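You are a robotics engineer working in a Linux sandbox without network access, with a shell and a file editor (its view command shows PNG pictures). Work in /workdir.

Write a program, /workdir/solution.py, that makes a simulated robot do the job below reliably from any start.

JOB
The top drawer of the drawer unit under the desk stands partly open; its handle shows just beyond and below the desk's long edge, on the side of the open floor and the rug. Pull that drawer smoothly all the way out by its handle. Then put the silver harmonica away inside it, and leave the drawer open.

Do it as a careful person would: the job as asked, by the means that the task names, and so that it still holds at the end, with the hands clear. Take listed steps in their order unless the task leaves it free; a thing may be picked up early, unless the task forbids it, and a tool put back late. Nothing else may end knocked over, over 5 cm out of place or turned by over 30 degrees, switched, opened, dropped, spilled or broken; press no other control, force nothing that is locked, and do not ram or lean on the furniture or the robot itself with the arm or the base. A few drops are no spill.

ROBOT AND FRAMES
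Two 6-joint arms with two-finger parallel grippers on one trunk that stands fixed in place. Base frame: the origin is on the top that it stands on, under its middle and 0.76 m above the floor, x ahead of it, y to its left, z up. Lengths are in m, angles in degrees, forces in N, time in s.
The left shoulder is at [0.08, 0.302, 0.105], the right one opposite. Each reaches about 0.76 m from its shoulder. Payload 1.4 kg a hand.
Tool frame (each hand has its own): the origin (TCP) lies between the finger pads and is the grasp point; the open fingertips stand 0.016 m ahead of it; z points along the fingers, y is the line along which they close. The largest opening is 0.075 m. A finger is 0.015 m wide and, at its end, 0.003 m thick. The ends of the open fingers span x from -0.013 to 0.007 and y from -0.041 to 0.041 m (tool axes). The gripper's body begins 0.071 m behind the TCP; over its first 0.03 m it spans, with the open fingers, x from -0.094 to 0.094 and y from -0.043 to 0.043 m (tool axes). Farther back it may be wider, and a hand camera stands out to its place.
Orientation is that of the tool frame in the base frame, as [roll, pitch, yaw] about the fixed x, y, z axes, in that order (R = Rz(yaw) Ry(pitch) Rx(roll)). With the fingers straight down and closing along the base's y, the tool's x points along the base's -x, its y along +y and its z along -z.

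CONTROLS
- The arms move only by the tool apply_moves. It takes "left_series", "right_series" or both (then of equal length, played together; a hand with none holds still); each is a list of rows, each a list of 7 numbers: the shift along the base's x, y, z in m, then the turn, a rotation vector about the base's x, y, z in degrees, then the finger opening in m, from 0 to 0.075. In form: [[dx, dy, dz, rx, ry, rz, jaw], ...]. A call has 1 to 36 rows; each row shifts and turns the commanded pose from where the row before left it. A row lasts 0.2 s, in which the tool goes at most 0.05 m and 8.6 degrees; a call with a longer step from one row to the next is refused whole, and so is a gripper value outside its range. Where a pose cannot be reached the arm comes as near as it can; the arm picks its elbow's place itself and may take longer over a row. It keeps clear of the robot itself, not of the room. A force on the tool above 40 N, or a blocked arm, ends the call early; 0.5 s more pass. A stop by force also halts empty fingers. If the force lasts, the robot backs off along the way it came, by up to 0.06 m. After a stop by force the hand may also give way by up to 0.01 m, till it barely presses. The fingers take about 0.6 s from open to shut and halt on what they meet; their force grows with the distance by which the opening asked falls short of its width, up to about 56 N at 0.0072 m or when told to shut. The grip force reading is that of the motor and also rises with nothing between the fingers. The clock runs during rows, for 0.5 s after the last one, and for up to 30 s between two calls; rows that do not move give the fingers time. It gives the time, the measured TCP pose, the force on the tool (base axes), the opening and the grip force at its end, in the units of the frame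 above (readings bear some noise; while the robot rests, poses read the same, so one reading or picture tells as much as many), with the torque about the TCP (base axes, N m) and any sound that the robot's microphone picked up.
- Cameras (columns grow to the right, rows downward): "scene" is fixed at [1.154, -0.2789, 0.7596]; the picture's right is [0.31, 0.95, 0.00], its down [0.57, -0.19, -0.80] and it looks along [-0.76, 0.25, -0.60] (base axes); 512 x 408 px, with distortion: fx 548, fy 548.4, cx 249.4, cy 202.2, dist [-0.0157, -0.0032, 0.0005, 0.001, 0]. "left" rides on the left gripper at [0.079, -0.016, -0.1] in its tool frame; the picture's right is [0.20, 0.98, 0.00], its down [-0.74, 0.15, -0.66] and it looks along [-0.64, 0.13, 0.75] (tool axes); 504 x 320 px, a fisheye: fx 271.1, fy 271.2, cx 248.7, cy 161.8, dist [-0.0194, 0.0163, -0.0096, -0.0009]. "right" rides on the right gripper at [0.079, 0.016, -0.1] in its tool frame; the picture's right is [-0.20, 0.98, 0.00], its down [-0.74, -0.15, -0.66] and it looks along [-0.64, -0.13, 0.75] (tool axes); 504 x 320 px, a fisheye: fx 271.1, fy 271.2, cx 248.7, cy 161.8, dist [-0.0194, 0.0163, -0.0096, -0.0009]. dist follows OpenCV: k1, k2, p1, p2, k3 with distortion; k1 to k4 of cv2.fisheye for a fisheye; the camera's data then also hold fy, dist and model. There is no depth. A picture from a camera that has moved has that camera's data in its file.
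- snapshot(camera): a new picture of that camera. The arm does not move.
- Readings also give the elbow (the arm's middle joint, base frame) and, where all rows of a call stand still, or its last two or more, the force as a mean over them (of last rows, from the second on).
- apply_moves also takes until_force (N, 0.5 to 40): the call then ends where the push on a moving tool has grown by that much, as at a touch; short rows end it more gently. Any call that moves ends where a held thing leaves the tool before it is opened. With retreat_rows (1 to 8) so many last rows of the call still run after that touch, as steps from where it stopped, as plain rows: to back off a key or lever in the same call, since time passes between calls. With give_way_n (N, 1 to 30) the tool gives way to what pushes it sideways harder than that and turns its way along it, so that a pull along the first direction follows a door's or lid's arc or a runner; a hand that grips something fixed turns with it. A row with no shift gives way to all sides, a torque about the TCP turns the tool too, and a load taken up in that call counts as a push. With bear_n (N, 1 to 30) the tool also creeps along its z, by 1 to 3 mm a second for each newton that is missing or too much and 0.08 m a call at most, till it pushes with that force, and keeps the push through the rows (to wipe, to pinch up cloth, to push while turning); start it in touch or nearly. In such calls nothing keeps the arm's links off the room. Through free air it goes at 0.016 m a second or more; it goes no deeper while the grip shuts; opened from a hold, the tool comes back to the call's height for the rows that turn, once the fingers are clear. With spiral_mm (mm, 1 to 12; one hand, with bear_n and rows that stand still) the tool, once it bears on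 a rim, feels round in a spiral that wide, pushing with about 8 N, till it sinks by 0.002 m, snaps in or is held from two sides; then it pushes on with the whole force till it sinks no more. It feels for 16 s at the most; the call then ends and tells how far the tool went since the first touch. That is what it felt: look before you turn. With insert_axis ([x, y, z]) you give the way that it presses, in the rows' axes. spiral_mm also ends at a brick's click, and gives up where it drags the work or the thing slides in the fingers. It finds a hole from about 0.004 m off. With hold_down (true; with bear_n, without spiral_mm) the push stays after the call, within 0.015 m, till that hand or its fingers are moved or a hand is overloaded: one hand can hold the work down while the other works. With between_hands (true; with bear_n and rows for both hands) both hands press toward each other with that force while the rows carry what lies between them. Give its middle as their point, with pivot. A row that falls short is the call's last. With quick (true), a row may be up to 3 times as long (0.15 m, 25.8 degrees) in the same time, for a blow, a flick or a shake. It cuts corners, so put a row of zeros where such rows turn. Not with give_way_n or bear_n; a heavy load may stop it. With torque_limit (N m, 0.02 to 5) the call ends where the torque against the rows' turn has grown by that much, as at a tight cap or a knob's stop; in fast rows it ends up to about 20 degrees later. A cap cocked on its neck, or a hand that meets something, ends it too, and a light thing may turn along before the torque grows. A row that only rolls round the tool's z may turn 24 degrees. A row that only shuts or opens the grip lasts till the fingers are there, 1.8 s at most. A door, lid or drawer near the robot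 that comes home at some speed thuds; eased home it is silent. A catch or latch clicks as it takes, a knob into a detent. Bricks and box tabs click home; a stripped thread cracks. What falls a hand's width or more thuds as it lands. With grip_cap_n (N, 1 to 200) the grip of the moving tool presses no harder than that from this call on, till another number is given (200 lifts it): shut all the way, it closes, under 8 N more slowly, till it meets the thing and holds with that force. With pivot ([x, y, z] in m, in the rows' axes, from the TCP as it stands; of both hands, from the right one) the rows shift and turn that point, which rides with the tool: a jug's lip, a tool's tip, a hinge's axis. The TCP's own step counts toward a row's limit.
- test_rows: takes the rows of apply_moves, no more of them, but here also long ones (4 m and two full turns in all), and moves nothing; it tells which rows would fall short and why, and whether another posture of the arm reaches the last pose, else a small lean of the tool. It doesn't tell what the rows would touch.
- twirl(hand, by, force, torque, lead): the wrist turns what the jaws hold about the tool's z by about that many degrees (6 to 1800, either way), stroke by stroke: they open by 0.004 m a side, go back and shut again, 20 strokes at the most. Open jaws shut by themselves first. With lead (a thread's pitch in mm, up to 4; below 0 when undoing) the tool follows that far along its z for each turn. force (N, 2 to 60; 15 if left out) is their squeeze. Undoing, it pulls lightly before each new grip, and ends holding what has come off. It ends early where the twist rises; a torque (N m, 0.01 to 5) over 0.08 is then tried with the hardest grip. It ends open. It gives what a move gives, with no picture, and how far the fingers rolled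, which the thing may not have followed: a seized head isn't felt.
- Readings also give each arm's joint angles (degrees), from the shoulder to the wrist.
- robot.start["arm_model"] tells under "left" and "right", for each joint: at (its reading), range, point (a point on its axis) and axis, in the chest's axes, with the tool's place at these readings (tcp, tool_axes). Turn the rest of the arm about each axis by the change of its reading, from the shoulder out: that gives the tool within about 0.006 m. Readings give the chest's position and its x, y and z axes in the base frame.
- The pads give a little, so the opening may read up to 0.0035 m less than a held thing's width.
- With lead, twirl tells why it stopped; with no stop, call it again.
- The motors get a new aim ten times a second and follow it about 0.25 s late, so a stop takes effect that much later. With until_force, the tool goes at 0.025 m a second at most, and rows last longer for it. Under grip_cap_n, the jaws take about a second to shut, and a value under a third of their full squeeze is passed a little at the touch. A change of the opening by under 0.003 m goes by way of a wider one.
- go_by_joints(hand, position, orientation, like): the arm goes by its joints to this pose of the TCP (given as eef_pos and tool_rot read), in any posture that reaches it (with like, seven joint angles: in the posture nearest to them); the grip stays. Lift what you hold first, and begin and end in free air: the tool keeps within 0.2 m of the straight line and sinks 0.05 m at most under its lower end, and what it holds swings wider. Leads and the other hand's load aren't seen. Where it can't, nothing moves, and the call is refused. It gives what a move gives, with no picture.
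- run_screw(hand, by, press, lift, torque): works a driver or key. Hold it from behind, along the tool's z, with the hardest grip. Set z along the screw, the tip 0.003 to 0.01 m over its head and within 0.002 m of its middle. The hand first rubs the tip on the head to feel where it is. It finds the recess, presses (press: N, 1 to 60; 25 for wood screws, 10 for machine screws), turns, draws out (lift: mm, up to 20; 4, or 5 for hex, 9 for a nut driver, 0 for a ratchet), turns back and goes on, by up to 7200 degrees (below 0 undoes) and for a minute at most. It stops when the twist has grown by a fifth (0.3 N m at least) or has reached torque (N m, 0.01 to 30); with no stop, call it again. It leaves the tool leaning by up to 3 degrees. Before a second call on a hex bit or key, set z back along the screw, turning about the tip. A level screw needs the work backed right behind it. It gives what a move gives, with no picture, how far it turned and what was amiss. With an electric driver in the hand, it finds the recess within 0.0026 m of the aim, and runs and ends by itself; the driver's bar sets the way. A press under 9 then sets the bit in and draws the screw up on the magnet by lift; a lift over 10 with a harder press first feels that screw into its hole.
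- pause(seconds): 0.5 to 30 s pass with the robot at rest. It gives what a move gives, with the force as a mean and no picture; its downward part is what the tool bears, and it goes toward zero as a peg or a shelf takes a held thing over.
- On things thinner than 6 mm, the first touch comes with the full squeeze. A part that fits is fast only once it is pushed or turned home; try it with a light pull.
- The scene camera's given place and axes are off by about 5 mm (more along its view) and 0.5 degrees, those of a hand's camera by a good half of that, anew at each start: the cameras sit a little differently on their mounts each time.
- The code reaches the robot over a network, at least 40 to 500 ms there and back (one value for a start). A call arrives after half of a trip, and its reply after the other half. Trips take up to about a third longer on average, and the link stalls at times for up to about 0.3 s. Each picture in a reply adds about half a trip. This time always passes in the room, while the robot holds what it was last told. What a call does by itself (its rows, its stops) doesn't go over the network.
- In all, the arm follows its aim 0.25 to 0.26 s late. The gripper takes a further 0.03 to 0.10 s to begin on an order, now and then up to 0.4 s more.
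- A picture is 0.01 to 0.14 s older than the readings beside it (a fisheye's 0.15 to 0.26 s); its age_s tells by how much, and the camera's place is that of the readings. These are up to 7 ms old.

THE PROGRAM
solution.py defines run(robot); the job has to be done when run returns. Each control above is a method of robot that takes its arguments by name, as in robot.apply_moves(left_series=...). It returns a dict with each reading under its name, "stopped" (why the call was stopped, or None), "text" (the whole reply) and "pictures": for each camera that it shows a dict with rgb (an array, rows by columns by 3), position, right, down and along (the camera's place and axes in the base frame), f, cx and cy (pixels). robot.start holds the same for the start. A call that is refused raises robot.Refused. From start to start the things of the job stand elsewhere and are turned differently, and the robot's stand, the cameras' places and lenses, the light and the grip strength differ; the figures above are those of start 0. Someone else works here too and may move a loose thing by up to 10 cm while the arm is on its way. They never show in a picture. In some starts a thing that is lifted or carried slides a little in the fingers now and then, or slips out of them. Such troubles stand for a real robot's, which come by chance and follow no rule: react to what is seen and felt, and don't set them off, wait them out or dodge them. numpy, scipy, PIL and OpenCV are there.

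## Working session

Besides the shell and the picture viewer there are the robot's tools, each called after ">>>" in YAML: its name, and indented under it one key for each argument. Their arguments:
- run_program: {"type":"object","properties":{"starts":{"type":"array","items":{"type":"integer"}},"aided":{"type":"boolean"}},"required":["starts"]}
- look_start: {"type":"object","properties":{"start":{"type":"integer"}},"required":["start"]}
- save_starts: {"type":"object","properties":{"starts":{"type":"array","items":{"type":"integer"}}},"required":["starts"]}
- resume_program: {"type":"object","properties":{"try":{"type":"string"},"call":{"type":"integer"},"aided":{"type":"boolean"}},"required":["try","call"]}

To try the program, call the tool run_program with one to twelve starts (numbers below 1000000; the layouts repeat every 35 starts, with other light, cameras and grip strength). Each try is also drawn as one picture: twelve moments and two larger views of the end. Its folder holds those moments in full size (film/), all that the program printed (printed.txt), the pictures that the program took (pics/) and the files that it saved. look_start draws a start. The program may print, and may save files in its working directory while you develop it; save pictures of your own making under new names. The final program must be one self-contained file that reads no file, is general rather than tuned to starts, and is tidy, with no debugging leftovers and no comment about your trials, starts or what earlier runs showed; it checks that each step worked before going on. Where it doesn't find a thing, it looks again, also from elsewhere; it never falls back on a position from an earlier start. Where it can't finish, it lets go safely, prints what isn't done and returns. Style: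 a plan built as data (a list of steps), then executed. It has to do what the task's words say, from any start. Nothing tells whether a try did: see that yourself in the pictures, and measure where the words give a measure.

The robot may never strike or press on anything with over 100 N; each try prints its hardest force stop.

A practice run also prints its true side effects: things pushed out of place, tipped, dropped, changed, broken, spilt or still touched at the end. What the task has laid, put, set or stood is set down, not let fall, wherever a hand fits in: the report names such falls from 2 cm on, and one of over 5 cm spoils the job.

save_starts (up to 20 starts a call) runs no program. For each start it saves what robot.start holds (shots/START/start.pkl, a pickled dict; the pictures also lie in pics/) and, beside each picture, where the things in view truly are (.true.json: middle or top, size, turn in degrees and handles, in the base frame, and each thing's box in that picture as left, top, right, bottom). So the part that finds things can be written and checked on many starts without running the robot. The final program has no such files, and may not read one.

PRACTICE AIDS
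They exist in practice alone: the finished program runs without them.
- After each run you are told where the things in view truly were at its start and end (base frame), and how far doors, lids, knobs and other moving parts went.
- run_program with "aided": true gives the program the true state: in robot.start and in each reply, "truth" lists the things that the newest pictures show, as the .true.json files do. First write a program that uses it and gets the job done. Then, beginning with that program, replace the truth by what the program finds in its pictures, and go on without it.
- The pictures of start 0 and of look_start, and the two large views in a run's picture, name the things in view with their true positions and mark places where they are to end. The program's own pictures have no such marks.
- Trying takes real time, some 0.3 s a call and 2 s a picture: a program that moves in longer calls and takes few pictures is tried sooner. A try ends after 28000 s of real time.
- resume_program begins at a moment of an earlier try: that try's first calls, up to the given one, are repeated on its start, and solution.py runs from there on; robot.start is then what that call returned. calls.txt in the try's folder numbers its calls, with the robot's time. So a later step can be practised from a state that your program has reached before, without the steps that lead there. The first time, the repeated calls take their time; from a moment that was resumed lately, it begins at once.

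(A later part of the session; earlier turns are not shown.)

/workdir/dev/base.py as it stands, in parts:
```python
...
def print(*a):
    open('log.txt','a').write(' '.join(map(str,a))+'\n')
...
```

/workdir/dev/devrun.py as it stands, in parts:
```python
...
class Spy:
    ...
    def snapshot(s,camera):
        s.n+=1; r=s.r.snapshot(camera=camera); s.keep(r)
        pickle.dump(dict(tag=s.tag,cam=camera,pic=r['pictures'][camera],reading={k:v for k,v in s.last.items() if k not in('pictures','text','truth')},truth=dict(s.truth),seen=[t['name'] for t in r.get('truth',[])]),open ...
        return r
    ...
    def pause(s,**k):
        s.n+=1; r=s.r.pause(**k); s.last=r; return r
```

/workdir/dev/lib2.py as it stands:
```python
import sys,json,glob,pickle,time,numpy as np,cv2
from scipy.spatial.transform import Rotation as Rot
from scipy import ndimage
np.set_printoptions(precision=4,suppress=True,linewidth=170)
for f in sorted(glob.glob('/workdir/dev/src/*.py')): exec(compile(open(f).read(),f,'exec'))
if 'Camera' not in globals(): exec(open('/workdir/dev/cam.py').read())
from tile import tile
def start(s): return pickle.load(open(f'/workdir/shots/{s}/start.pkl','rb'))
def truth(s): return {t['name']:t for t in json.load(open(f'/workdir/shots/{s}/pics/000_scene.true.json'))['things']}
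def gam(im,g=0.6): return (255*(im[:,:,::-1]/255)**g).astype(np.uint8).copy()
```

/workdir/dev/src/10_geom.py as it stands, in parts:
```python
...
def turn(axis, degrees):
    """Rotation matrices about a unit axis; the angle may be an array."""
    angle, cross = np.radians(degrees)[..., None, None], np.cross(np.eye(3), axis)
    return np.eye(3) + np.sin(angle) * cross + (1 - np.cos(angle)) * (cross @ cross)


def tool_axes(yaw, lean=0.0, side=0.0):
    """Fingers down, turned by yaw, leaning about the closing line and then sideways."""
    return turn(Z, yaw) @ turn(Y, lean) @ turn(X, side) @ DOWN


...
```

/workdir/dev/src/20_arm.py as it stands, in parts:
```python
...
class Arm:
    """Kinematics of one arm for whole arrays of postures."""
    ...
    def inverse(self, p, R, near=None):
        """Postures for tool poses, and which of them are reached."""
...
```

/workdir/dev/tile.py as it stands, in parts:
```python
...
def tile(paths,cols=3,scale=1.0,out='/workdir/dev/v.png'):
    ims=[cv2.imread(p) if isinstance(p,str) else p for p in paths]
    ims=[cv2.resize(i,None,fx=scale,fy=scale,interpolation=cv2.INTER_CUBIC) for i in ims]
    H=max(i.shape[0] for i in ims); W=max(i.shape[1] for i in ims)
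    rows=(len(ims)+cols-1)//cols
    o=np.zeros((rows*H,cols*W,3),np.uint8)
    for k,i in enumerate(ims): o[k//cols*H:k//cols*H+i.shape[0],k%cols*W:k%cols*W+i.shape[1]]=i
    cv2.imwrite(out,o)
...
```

```bash
cd /workdir/runs; for s in 5 9 10; do echo == $s; cat 008_start$s/log.txt | cut -c1-260; done; ls 008_start5
```

```text
== 5
make_room 0
find_handle 0
grip_handle 1
pull_drawer 11
  STOP 12 stopped in row 34 (left hand): the force on the tool changed by as much as was asked; the commanded pose now lies on the row's line, as far along as the tool got
  pull [ 0.3275  0.2456 -0.2394] 0.2708 0.014 7.3019 got 0.2488 0.0007 -0.7964 True [0.31, 0.24, 0.29] True
finish_pull 17
find_harmonica 17
pick 20
  grasp [  0. -32.   0.   7.   0.   0.] 18.6339
  STOP 29 stopped in row 9 (left hand): the force on the tool changed by as much as was asked; the commanded pose now lies on the row's line, as far along as the tool got
  touch stopped in row 9 (left hand): the force on the tool changed by as much as was asked; the commanded pose now lies on the row's line, as far along as the tool got [0.0006 0.0002 0.0046] [-0.4, 0.3, 2.6]
  width 0.0275 [-0.0001 -0.0008  0.0066]
  width 0.0276
put_away 35
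  width 0.0276
  width 0.0276
  STOP 41 stopped in row 7 (left hand): the force on the tool changed by as much as was asked; the commanded pose now lies on the row's line, as far along as the tool got
  touch stopped in row 7 (left hand): the force on the tool changed by as much as was asked; the commanded pose now lies on the row's line, as far along as the tool got [-0.0002  0.0008  0.0034] [1.9, -0.5, 1.1]
== 9
make_room 0
find_handle 0
grip_handle 1
pull_drawer 11
  STOP 12 stopped in row 34 (left hand): the force on the tool changed by as much as was asked; the commanded pose now lies on the row's line, as far along as the tool got
lling_axes(tilts))
                 ~~~~~~~~~~~~~~~~^^^^^^^^^^^^^^^^^^^^^^^^^^^^^^^^^^^^^^^^^^^^^^^
  File "solution.py", line 144, in inverse
    if np.abs(step).max() < 0.01:
       ~~~~~~~~~~~~~~~~^^
    return umr_maximum(a, axis, None, out, keepdims, initial, where)
ValueError: zero-size array to reduction operation maximum which has no identity

== 10
make_room 0
find_handle 0
grip_handle 1
pull_drawer 11
  STOP 13 stopped in row 5 (left hand): the force on the tool changed by as much as was asked; the commanded pose now lies on the row's line, as far along as the tool got
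  pull [ 0.3271  0.1444 -0.239 ] 0.268 0.014 9.5 got 0.2431 0.0025 0.2986 False [-0.08, 0.08, -0.03] True
finish_pull 16
find_harmonica 16
pick 19
  grasp [ 0.   16.   12.   -7.    0.02  6.  ] 17.494
  STOP 27 stopped in row 10 (left hand): the force on the tool changed by as much as was asked; the commanded pose now lies on the row's line, as far along as the tool got
  touch stopped in row 10 (left hand): the force on the tool changed by as much as was asked; the commanded pose now lies on the row's line, as far along as the tool got [-0.0004 -0.0015  0.0033] [0.3, -0.2, 3.0]
  width 0.0278 [-0.001  -0.0014  0.0058]
  width 0.0277
put_away 33
  width 0.0277
  width 0.0277
  STOP 39 stopped in row 9 (left hand): the force on the tool changed by as much as was asked; the commanded pose now lies on the row's line, as far along as the tool got
  touch stopped in row 9 (left hand): the force on the tool changed by as much as was asked; the commanded pose now lies on the row's line, as far along as the tool got [-0.0079  0.0004  0.0045] [1.7, -0.9, 0.0]
calls.txt
film
film.png
log.txt
moves.txt
pics
printed.txt
s001_scene.pkl
s005_left.pkl
s007_left.pkl
s009_left.pkl
s020_scene.pkl
s026_left.pkl
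s028_left.pkl
s031_left.pkl
s033_left.pkl
s035_left.pkl
s039_left.pkl
s044_left.pkl
s047_scene.pkl
solution.py
```

```bash
cd /workdir/runs; cut -c1-250 008_start10/moves.txt | sed 's/q=.*\]  *\(None\)/\1/' | head -40; echo; cut -c1-330 008_start9/moves.txt
```

```text
2 grip_handle left t=2.4 n=3 d=[0. 0. 0.] p=[0.2699, 0.2859, 0.1773] F=[-0.1, -0.7, 0.3] T=[0.02, -0.02, -0.01] w=0.0344 g=0.1 None [('left_mean force', [0.33, 0.05, 0.37]), ('right_mean force', [-0.32, -0.02
4 grip_handle left t=6.8 n=15 d=[ 0.0735 -0.1408 -0.3121] p=[0.3424, 0.1468, -0.1338] F=[-0.6, 1.5, 0.8] T=[0.04, 0.01, -0.04] w=0.0344 g=0.1 None []
6 grip_handle left t=9.9 n=7 d=[-0.006  -0.0018 -0.0508] p=[0.3372, 0.1454, -0.1841] F=[-1.5, 0.9, 3.1] T=[0.07, 0.03, -0.02] w=0.0344 g=0.0 None []
8 grip_handle left t=12.6 n=5 d=[-0.005  -0.0004 -0.0302] p=[0.3312, 0.1444, -0.2155] F=[-1.1, 0.8, 2.3] T=[0.04, -0.02, -0.04] w=0.0344 g=0.1 None []
10 grip_handle left t=15.7 n=7 d=[-0.0025  0.0006 -0.0235] p=[0.3301, 0.1445, -0.2389] F=[-0.6, 0.1, 1.9] T=[0.02, 0.01, 0.01] w=0.0344 g=0.0 None []
11 grip_handle left t=19.1 n=3 d=[0. 0. 0.] p=[0.3271, 0.1444, -0.239] F=[-1.0, 1.6, 1.9] T=[-0.14, -0.05, -0.08] w=0.0118 g=26.0 None [('left_mean force', [-0.67, 0.81, 0.91]), ('right_mean force', [-0.1
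12 pull_drawer left t=31.5 n=34 d=[0.268 0.    0.   ] p=[0.5702, 0.1475, -0.2428] F=[-11.1, 2.3, 5.2] T=[-0.02, -0.18, 0.27] w=0.0118 g=26.2 None []
13 pull_drawer left t=33.7 n=5 d=[0.014 0.    0.   ] p=[0.5727, 0.1452, -0.239] F=[-4.4, 0.5, 1.1] T=[-0.08, 0.08, -0.03] w=0.0118 g=26.0 q=[12.1, 96.5, 0.0, 24.4, 58.7, 89.8, 101.8] stopped in row 5 (left hand): the force on the tool changed by as m
14 pull_drawer left t=36.1 n=6 d=[-0.0284  0.      0.    ] p=[0.5623, 0.1441, -0.2383] F=[-1.2, 0.3, 2.1] T=[-0.08, -0.16, 0.0] w=0.0118 g=26.1 None []
15 pull_drawer left t=37.9 n=3 d=[0. 0. 0.] p=[0.5561, 0.1457, -0.2393] F=[3.1, -1.0, -0.2] T=[0.17, 0.13, -0.1] w=0.0207 g=0.5 None [('left_mean force', [2.77, -0.52, 0.29]), ('right_mean force', [-0.27, 
16 pull_drawer left t=41.1 n=11 d=[0.  0.  0.1] p=[0.5471, 0.1458, -0.1433] F=[7.8, -1.8, -1.9] T=[0.06, -0.04, 0.01] w=0.0206 g=0.0 None []
18 find_harmonica left t=46.3 n=19 d=[-0.297   0.3538  0.2731] p=[0.2512, 0.5001, 0.1307] F=[1.8, 3.3, 2.3] T=[0.0, -0.05, 0.03] w=0.0206 g=0.1 None []
20 pick left t=49.5 n=3 d=[0. 0. 0.] p=[0.25, 0.4991, 0.1307] F=[-0.3, -1.0, -1.3] T=[0.01, -0.03, 0.03] w=0.0658 g=0.1 None [('left_mean force', [-0.01, -0.36, -1.06]), ('right_mean force', [-0.12, 0.04, -
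22 pick left t=58.7 n=30 d=[-0.2171 -0.3373 -0.0492] p=[0.0332, 0.1643, 0.0836] F=[0.9, -1.0, -0.1] T=[0.0, 0.01, -0.01] w=0.0658 g=0.1 None []
25 pick left t=62.4 n=7 d=[-0.0015  0.0007 -0.034 ] p=[0.0309, 0.164, 0.0494] F=[1.6, 0.4, 2.5] T=[0.03, 0.0, -0.02] w=0.0658 g=0.0 None []
27 pick left t=66.0 n=12 d=[ 0.      0.0038 -0.0367] p=[0.0305, 0.1663, 0.025] F=[0.3, -0.2, 3.0] T=[-0.07, -0.13, -0.05] w=0.0657 g=0.2 q=[87.2, -5.9, 0.0, 137.4, 58.7, 80.7, 12.1] stopped in row 10 (left hand): the force on the tool changed by as m
28 pick left t=67.6 n=3 d=[0.    0.    0.002] p=[0.03, 0.1661, 0.0267] F=[0.9, -0.4, -0.5] T=[-0.08, -0.02, -0.04] w=0.0658 g=0.0 None []
30 pick left t=71.3 n=3 d=[0. 0. 0.] p=[0.0299, 0.1664, 0.0275] F=[0.6, 0.5, -0.2] T=[-0.04, 0.02, 0.01] w=0.0278 g=33.3 None [('left_mean force', [0.33, -0.15, -0.32]), ('right_mean force', [-0.01, 0.11, 
32 pick left t=74.8 n=9 d=[ 0.0014 -0.005   0.0497] p=[0.0309, 0.1599, 0.0765] F=[-0.6, 1.0, -2.2] T=[-0.06, 0.05, 0.03] w=0.0277 g=32.3 None []
35 put_away left t=85.0 n=32 d=[ 0.3171  0.0367 -0.0166] p=[0.3506, 0.198, 0.0588] F=[-2.8, -0.6, -1.7] T=[0.03, -0.07, 0.02] w=0.0277 g=32.1 None []
36 put_away left t=88.7 n=13 d=[-0.0029 -0.0015 -0.2076] p=[0.3469, 0.198, -0.1479] F=[0.1, -0.4, 0.6] T=[-0.01, 0.01, 0.0] w=0.0277 g=32.0 None []
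38 put_away left t=92.1 n=8 d=[ 0.0008 -0.0015 -0.0809] p=[0.3465, 0.1957, -0.2286] F=[-1.0, 0.6, 1.1] T=[0.01, 0.01, -0.05] w=0.0277 g=32.5 None []
39 put_away left t=94.8 n=11 d=[ 0.0012  0.0008 -0.0322] p=[0.3398, 0.1969, -0.2443] F=[1.7, -0.9, 0.0] T=[0.07, -0.08, -0.03] w=0.0277 g=32.2 q=[12.8, 69.5, 0.0, 95.4, 27.8, 79.9, 12.6] stopped in row 9 (left hand): the force on the tool changed by 
40 put_away left t=96.7 n=3 d=[0. 0. 0.] p=[0.3402, 0.1972, -0.2456] F=[1.9, 0.0, -1.7] T=[0.03, 0.03, 0.01] w=0.0496 g=0.0 None [('left_mean force', [1.9, -0.73, -1.63]), ('right_mean force', [0.09, 0.11, 
41 put_away left t=99.8 n=11 d=[0.   0.   0.13] p=[0.3421, 0.1967, -0.1177] F=[-0.4, 0.6, -1.5] T=[0.0, -0.02, 0.02] w=0.0496 g=0.0 None []
44 put_away left t=105.0 n=15 d=[-0.0921  0.3032  0.2477] p=[0.2519, 0.5005, 0.1287] F=[0.6, 0.3, -0.8] T=[0.01, -0.05, -0.01] w=0.0496 g=0.0 None []

2 grip_handle left t=2.2 n=3 d=[0. 0. 0.] p=[0.283, 0.2756, 0.1768] F=[0.4, 0.1, -0.4] T=[0.03, 0.01, 0.01] w=0.0334 g=0.0 q=[5.1, -0.1, 0.0, 92.7, 87.1, 89.7, 5.0] None [('left_mean force', [0.02, 0.06, 0.1]), ('right_mean force', [-0.43, 0.01, -0.1])]
4 grip_handle left t=6.2 n=15 d=[ 0.1101 -0.1302 -0.3124] p=[0.3927, 0.145, -0.1346] F=[-1.1, 0.7, 1.2] T=[0.03, 0.05, -0.04] w=0.0334 g=0.0 q=[17.3, 46.1, 0.0, 104.7, 36.7, 87.7, 107.0] None []
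6 grip_handle left t=8.8 n=7 d=[-0.0063  0.     -0.05  ] p=[0.386, 0.1451, -0.1851] F=[-2.7, 0.4, 1.5] T=[0.06, 0.05, -0.03] w=0.0334 g=0.1 q=[17.6, 54.1, 0.0, 104.9, 28.9, 87.5, 107.4] None []
8 grip_handle left t=10.9 n=5 d=[-0.0038 -0.0001 -0.0292] p=[0.3825, 0.1455, -0.2145] F=[-1.5, 1.3, 2.5] T=[0.03, 0.01, -0.02] w=0.0334 g=0.0 q=[17.6, 59.0, 0.0, 104.3, 24.6, 87.5, 107.5] None []
10 grip_handle left t=13.4 n=7 d=[-0.0038 -0.0005 -0.0245] p=[0.3794, 0.1453, -0.2383] F=[-1.6, 0.4, 2.8] T=[-0.02, 0.03, -0.02] w=0.0334 g=0.0 q=[17.9, 63.2, 0.0, 103.3, 21.3, 87.4, 107.7] None []
11 grip_handle left t=15.9 n=3 d=[0. 0. 0.] p=[0.3771, 0.145, -0.2387] F=[-2.7, 1.8, -0.9] T=[-0.18, 0.01, -0.17] w=0.0114 g=22.4 q=[18.0, 63.3, 0.0, 103.6, 21.2, 87.4, 107.2] None [('left_mean force', [-1.1, 0.71, 0.43]), ('right_mean force', [-0.13, -0.15, 0.02])]
12 pull_drawer left t=26.4 n=34 d=[0.22 0.   0.  ] p=[0.6087, 0.1363, -0.21] F=[-0.2, 1.3, 15.7] T=[0.16, 0.16, -0.18] w=0.0115 g=23.0 q=[12.1, 94.8, 0.0, 21.9, 55.2, 89.1, 101.1] stopped in row 34 (left hand): the force on the tool changed by as much as was asked; the commanded pose now lies on the row's line, as far along as t
```

```bash
cd /workdir/runs; cat 008_start9/calls.txt | tail -5 | cut -c1-600; ls 008_start9/film; tail -2 008_start9/moves.txt | cut -c300-900; cat 008_start9/printed.txt | head; sed -n 1,50p ../dev/tile.py
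```

```text
8 10.9 s apply_moves
9 11.1 s snapshot
10 13.4 s apply_moves
11 15.9 s apply_moves
12 26.4 s apply_moves
00_0s.png
01_0s.png
02_0s.png
03_0s.png
04_6s.png
05_6s.png
06_14s.png
07_14s.png
08_27s.png
09_27s.png
10_27s.png
11_27s.png

e row's line, as far along as the tool got [('stopped in row 34 (left hand)', "the force on the tool changed by as much as was asked; the commanded pose now lies on the row's line, as far along as the tool got")]
import sys,cv2,numpy as np
def tile(paths,cols=3,scale=1.0,out='/workdir/dev/v.png'):
    ims=[cv2.imread(p) if isinstance(p,str) else p for p in paths]
    ims=[cv2.resize(i,None,fx=scale,fy=scale,interpolation=cv2.INTER_CUBIC) for i in ims]
    H=max(i.shape[0] for i in ims); W=max(i.shape[1] for i in ims)
    rows=(len(ims)+cols-1)//cols
    o=np.zeros((rows*H,cols*W,3),np.uint8)
    for k,i in enumerate(ims): o[k//cols*H:k//cols*H+i.shape[0],k%cols*W:k%cols*W+i.shape[1]]=i
    cv2.imwrite(out,o)
if __name__=='__main__': tile(sys.argv[3:],int(sys.argv[1]),float(sys.argv[2]))
```

View /workdir/runs/008_start9/film.png

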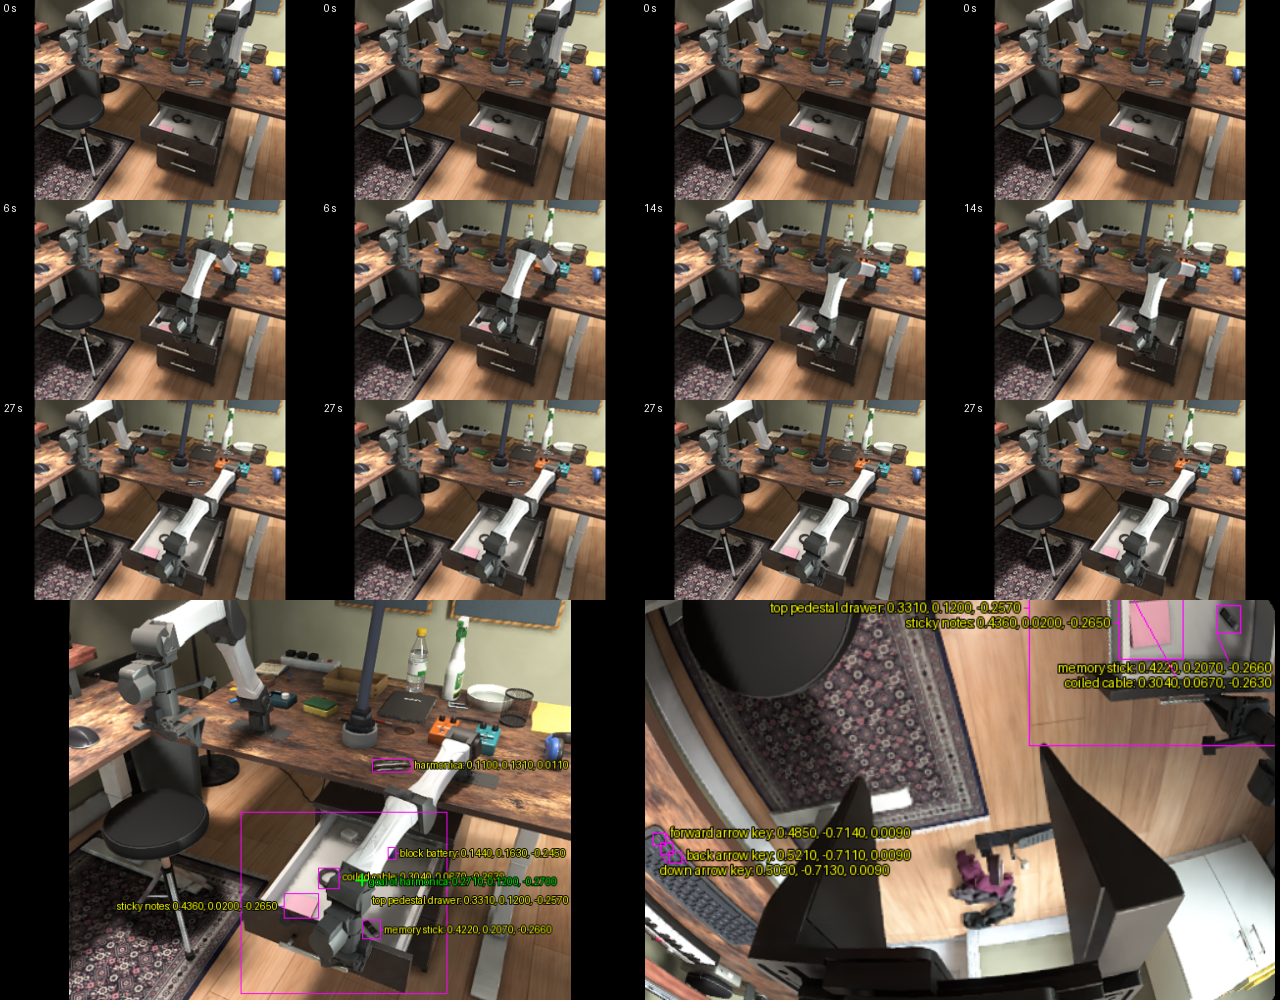

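```bash
cd /workdir; cat > solution.py <<'E'
import numpy as np, cv2
def run(robot):
    r=robot.start
    print({k:v for k,v in r.items() if k.startswith('left')})
    for c in ('left','scene'):
        p=robot.snapshot(camera=c)
        print([ (t['name'],t.get('handles')) for t in p['truth'] if 'top ped' in t['name']])
    r=robot.pause(seconds=1.0)
    print({k:v for k,v in r.items() if k.startswith('left')})
E
```

```text
(no output)
```

>>> resume_program:
  try: "008_start9"
  call: 12
  aided: true

```text
start 9: the program ran to its end; ended at 29 s after 3 calls; force stops 0; side effects: pedestal drawer3 is still touched; picture: runs/009_start9/film.png
truly, at the start (base frame, m): top pedestal drawer middle [0.137, 0.12, -0.257], slid to 0.21 (shut 0.0, open 0.455); harmonica middle [0.11, 0.131, 0.011], turned 122.0 degrees; top pedestal drawer inside top [0.077, 0.12, -0.27], turned 90.0 degrees; forward arrow key middle [0.485, -0.714, 0.009], slid to -0.0 (shut 0.0, open 0.002); down arrow key middle [0.503, -0.713, 0.009], slid to -0.0 (shut 0.0, open 0.002); drive pedal middle [-0.13, 0.215, 0.018], turned 90.0 degrees; echo pedal middle [-0.13, 0.335, 0.018], turned 90.0 degrees; back arrow key middle [0.521, -0.711, 0.009], slid to -0.0 (shut 0.0, open 0.002)
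truly, at the end (base frame, m): top pedestal drawer middle [0.333, 0.12, -0.257], slid to 0.4052 (shut 0.0, open 0.455); harmonica middle [0.11, 0.131, 0.011], turned 122.0 degrees; top pedestal drawer inside top [0.272, 0.12, -0.27], turned 90.0 degrees; memory stick middle [0.423, 0.207, -0.266], turned 145.0 degrees; sticky notes middle [0.437, 0.02, -0.265], turned 96.0 degrees; coiled cable middle [0.305, 0.067, -0.263], turned 92.0 degrees; block battery middle [0.145, 0.163, -0.245], turned 85.0 degrees; forward arrow key middle [0.485, -0.714, 0.009], slid to -0.0 (shut 0.0, open 0.002); down arrow key middle [0.503, -0.713, 0.009], slid to -0.0 (shut 0.0, open 0.002); back arrow key middle [0.521, -0.711, 0.009], slid to -0.0 (shut 0.0, open 0.002)
truly, parts that move: top pedestal drawer slides from 0 (shut) to 455 (open) mm: 210 at the start, 210 to 405.2 on the way, 405.2 at the end; forward arrow key slides from 0 (shut) to 2 (open) mm: -0 at the start, -0 to -0 on the way, -0 at the end; down arrow key slides from 0 (shut) to 2 (open) mm: -0 at the start, -0 to -0 on the way, -0 at the end; back arrow key slides from 0 (shut) to 2 (open) mm: -0 at the start, -0 to -0 on the way, -0 at the end
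{'left_eef_pos': [0.5776, 0.143, -0.2346], 'left_tool_rot': [-177.9, -0.9, -91.0], 'left_wrist_force': [4.9, -0.8, -5.9], 'left_wrist_torque': [-0.12, -0.05, 0.1], 'left_grip_width': 0.0117, 'left_grip_force': 23.2, 'left_joint angles': [12.2, 93.3, 0.0, 30.0, 54.4, 89.6, 101.2], 'left_elbow': [0.3362, 0.2396, 0.0902], "left joints allow a turn about the tool's z of": [0.0, -10.0]}
[('top pedestal drawer', [[0.573, 0.12, -0.244]]), ('top pedestal drawer inside', None)]
[('top pedestal drawer', [[0.573, 0.12, -0.244]]), ('top pedestal drawer inside', None)]
{'left_eef_pos': [0.5778, 0.1432, -0.2345], 'left_tool_rot': [-177.9, -0.8, -90.9], 'left_wrist_force': [3.6, -1.3, -6.2], 'left_mean force': [3.6, -0.94, -5.92], 'left_wrist_torque': [-0.12, -0.04, 0.02], 'left_grip_width': 0.0117, 'left_grip_force': 23.4, 'left_joint angles': [12.2, 93.3, 0.0, 30.1, 54.4, 89.7, 101.3], 'left_elbow': [0.3362, 0.2396, 0.0902]}
```

```bash
cd /workdir/dev; cat > t17.py <<'E'
from lib2 import *
st=start(9); arm=Arm(st,'left'); print(arm.points[0],arm.low,arm.high)
xs=np.arange(0.5,0.75,0.001)
for y in (0.145,0.16,0.245):
  for lean in (0,12,-12):
    out=[]
    for tilt in (0,6,10,15,20):
        R=turn(Y,-tilt)@turn(X,lean)@tool_axes(90.0)
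        p=np.c_[xs,np.full(len(xs),y),np.full(len(xs),-0.239)]
        q,ok=arm.inverse(p,np.broadcast_to(R,(len(xs),3,3)))
        out.append([xs[ok&(q[:,2]>e)].max().round(3) if (ok&(q[:,2]>e)).any() else 0 for e in (23,35)])
    print(y,lean,*out)
E
python3 t17.py | sed 's/np.float64//g'
```

```text
[0.0601 0.2999 0.0641] [-148.  -88.    2.  -88.    2. -118.] [173. 118. 175.  88. 178. 118.]
0.145 0 [(0.572), (0.564)] [(0.597), (0.589)] [(0.613), (0.605)] [(0.632), (0.625)] [(0.651), (0.643)]
0.145 12 [(0.559), (0.552)] [(0.585), (0.577)] [(0.602), (0.594)] [(0.622), (0.614)] [(0.641), (0.634)]
0.145 -12 [(0.577), (0.57)] [(0.601), (0.593)] [(0.616), (0.608)] [(0.634), (0.627)] [(0.651), (0.644)]
0.16 0 [(0.575), (0.567)] [(0.6), (0.592)] [(0.616), (0.608)] [(0.635), (0.628)] [(0.654), (0.646)]
0.16 12 [(0.564), (0.556)] [(0.59), (0.582)] [(0.606), (0.599)] [(0.626), (0.619)] [(0.646), (0.638)]
0.16 -12 [(0.579), (0.572)] [(0.602), (0.595)] [(0.618), (0.61)] [(0.636), (0.628)] [(0.653), (0.646)]
0.245 0 [(0.584), (0.576)] [(0.608), (0.601)] [(0.624), (0.617)] [(0.644), (0.637)] [(0.663), (0.655)]
0.245 12 [(0.581), (0.574)] [(0.607), (0.599)] [(0.623), (0.616)] [(0.643), (0.636)] [(0.663), (0.655)]
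0.245 -12 [(0.58), (0.572)] [(0.603), (0.596)] [(0.618), (0.611)] [(0.637), (0.629)] [(0.654), (0.647)]
```

```bash
cd /workdir/dev
cat > t18.py <<'E'
from lib2 import *
ims=[]
for f in sys.argv[1:]:
    d=pickle.load(open(f,'rb')); ims.append(d['pic']['rgb'][:,:,::-1].copy())
tile(ims,3,1.0)
E
python3 t18.py ../runs/008_start5/s0{07,26,28,33,35,39,44}_left.pkl ../runs/008_start10/s0{24,26,29,33,37}_left.pkl; ls ../runs/008_start10/*.pkl
```

```text
../runs/008_start10/s001_scene.pkl
../runs/008_start10/s005_left.pkl
../runs/008_start10/s007_left.pkl
../runs/008_start10/s009_left.pkl
../runs/008_start10/s019_scene.pkl
../runs/008_start10/s024_left.pkl
../runs/008_start10/s026_left.pkl
../runs/008_start10/s029_left.pkl
../runs/008_start10/s031_left.pkl
../runs/008_start10/s033_left.pkl
../runs/008_start10/s037_left.pkl
../runs/008_start10/s042_left.pkl
../runs/008_start10/s045_scene.pkl
```

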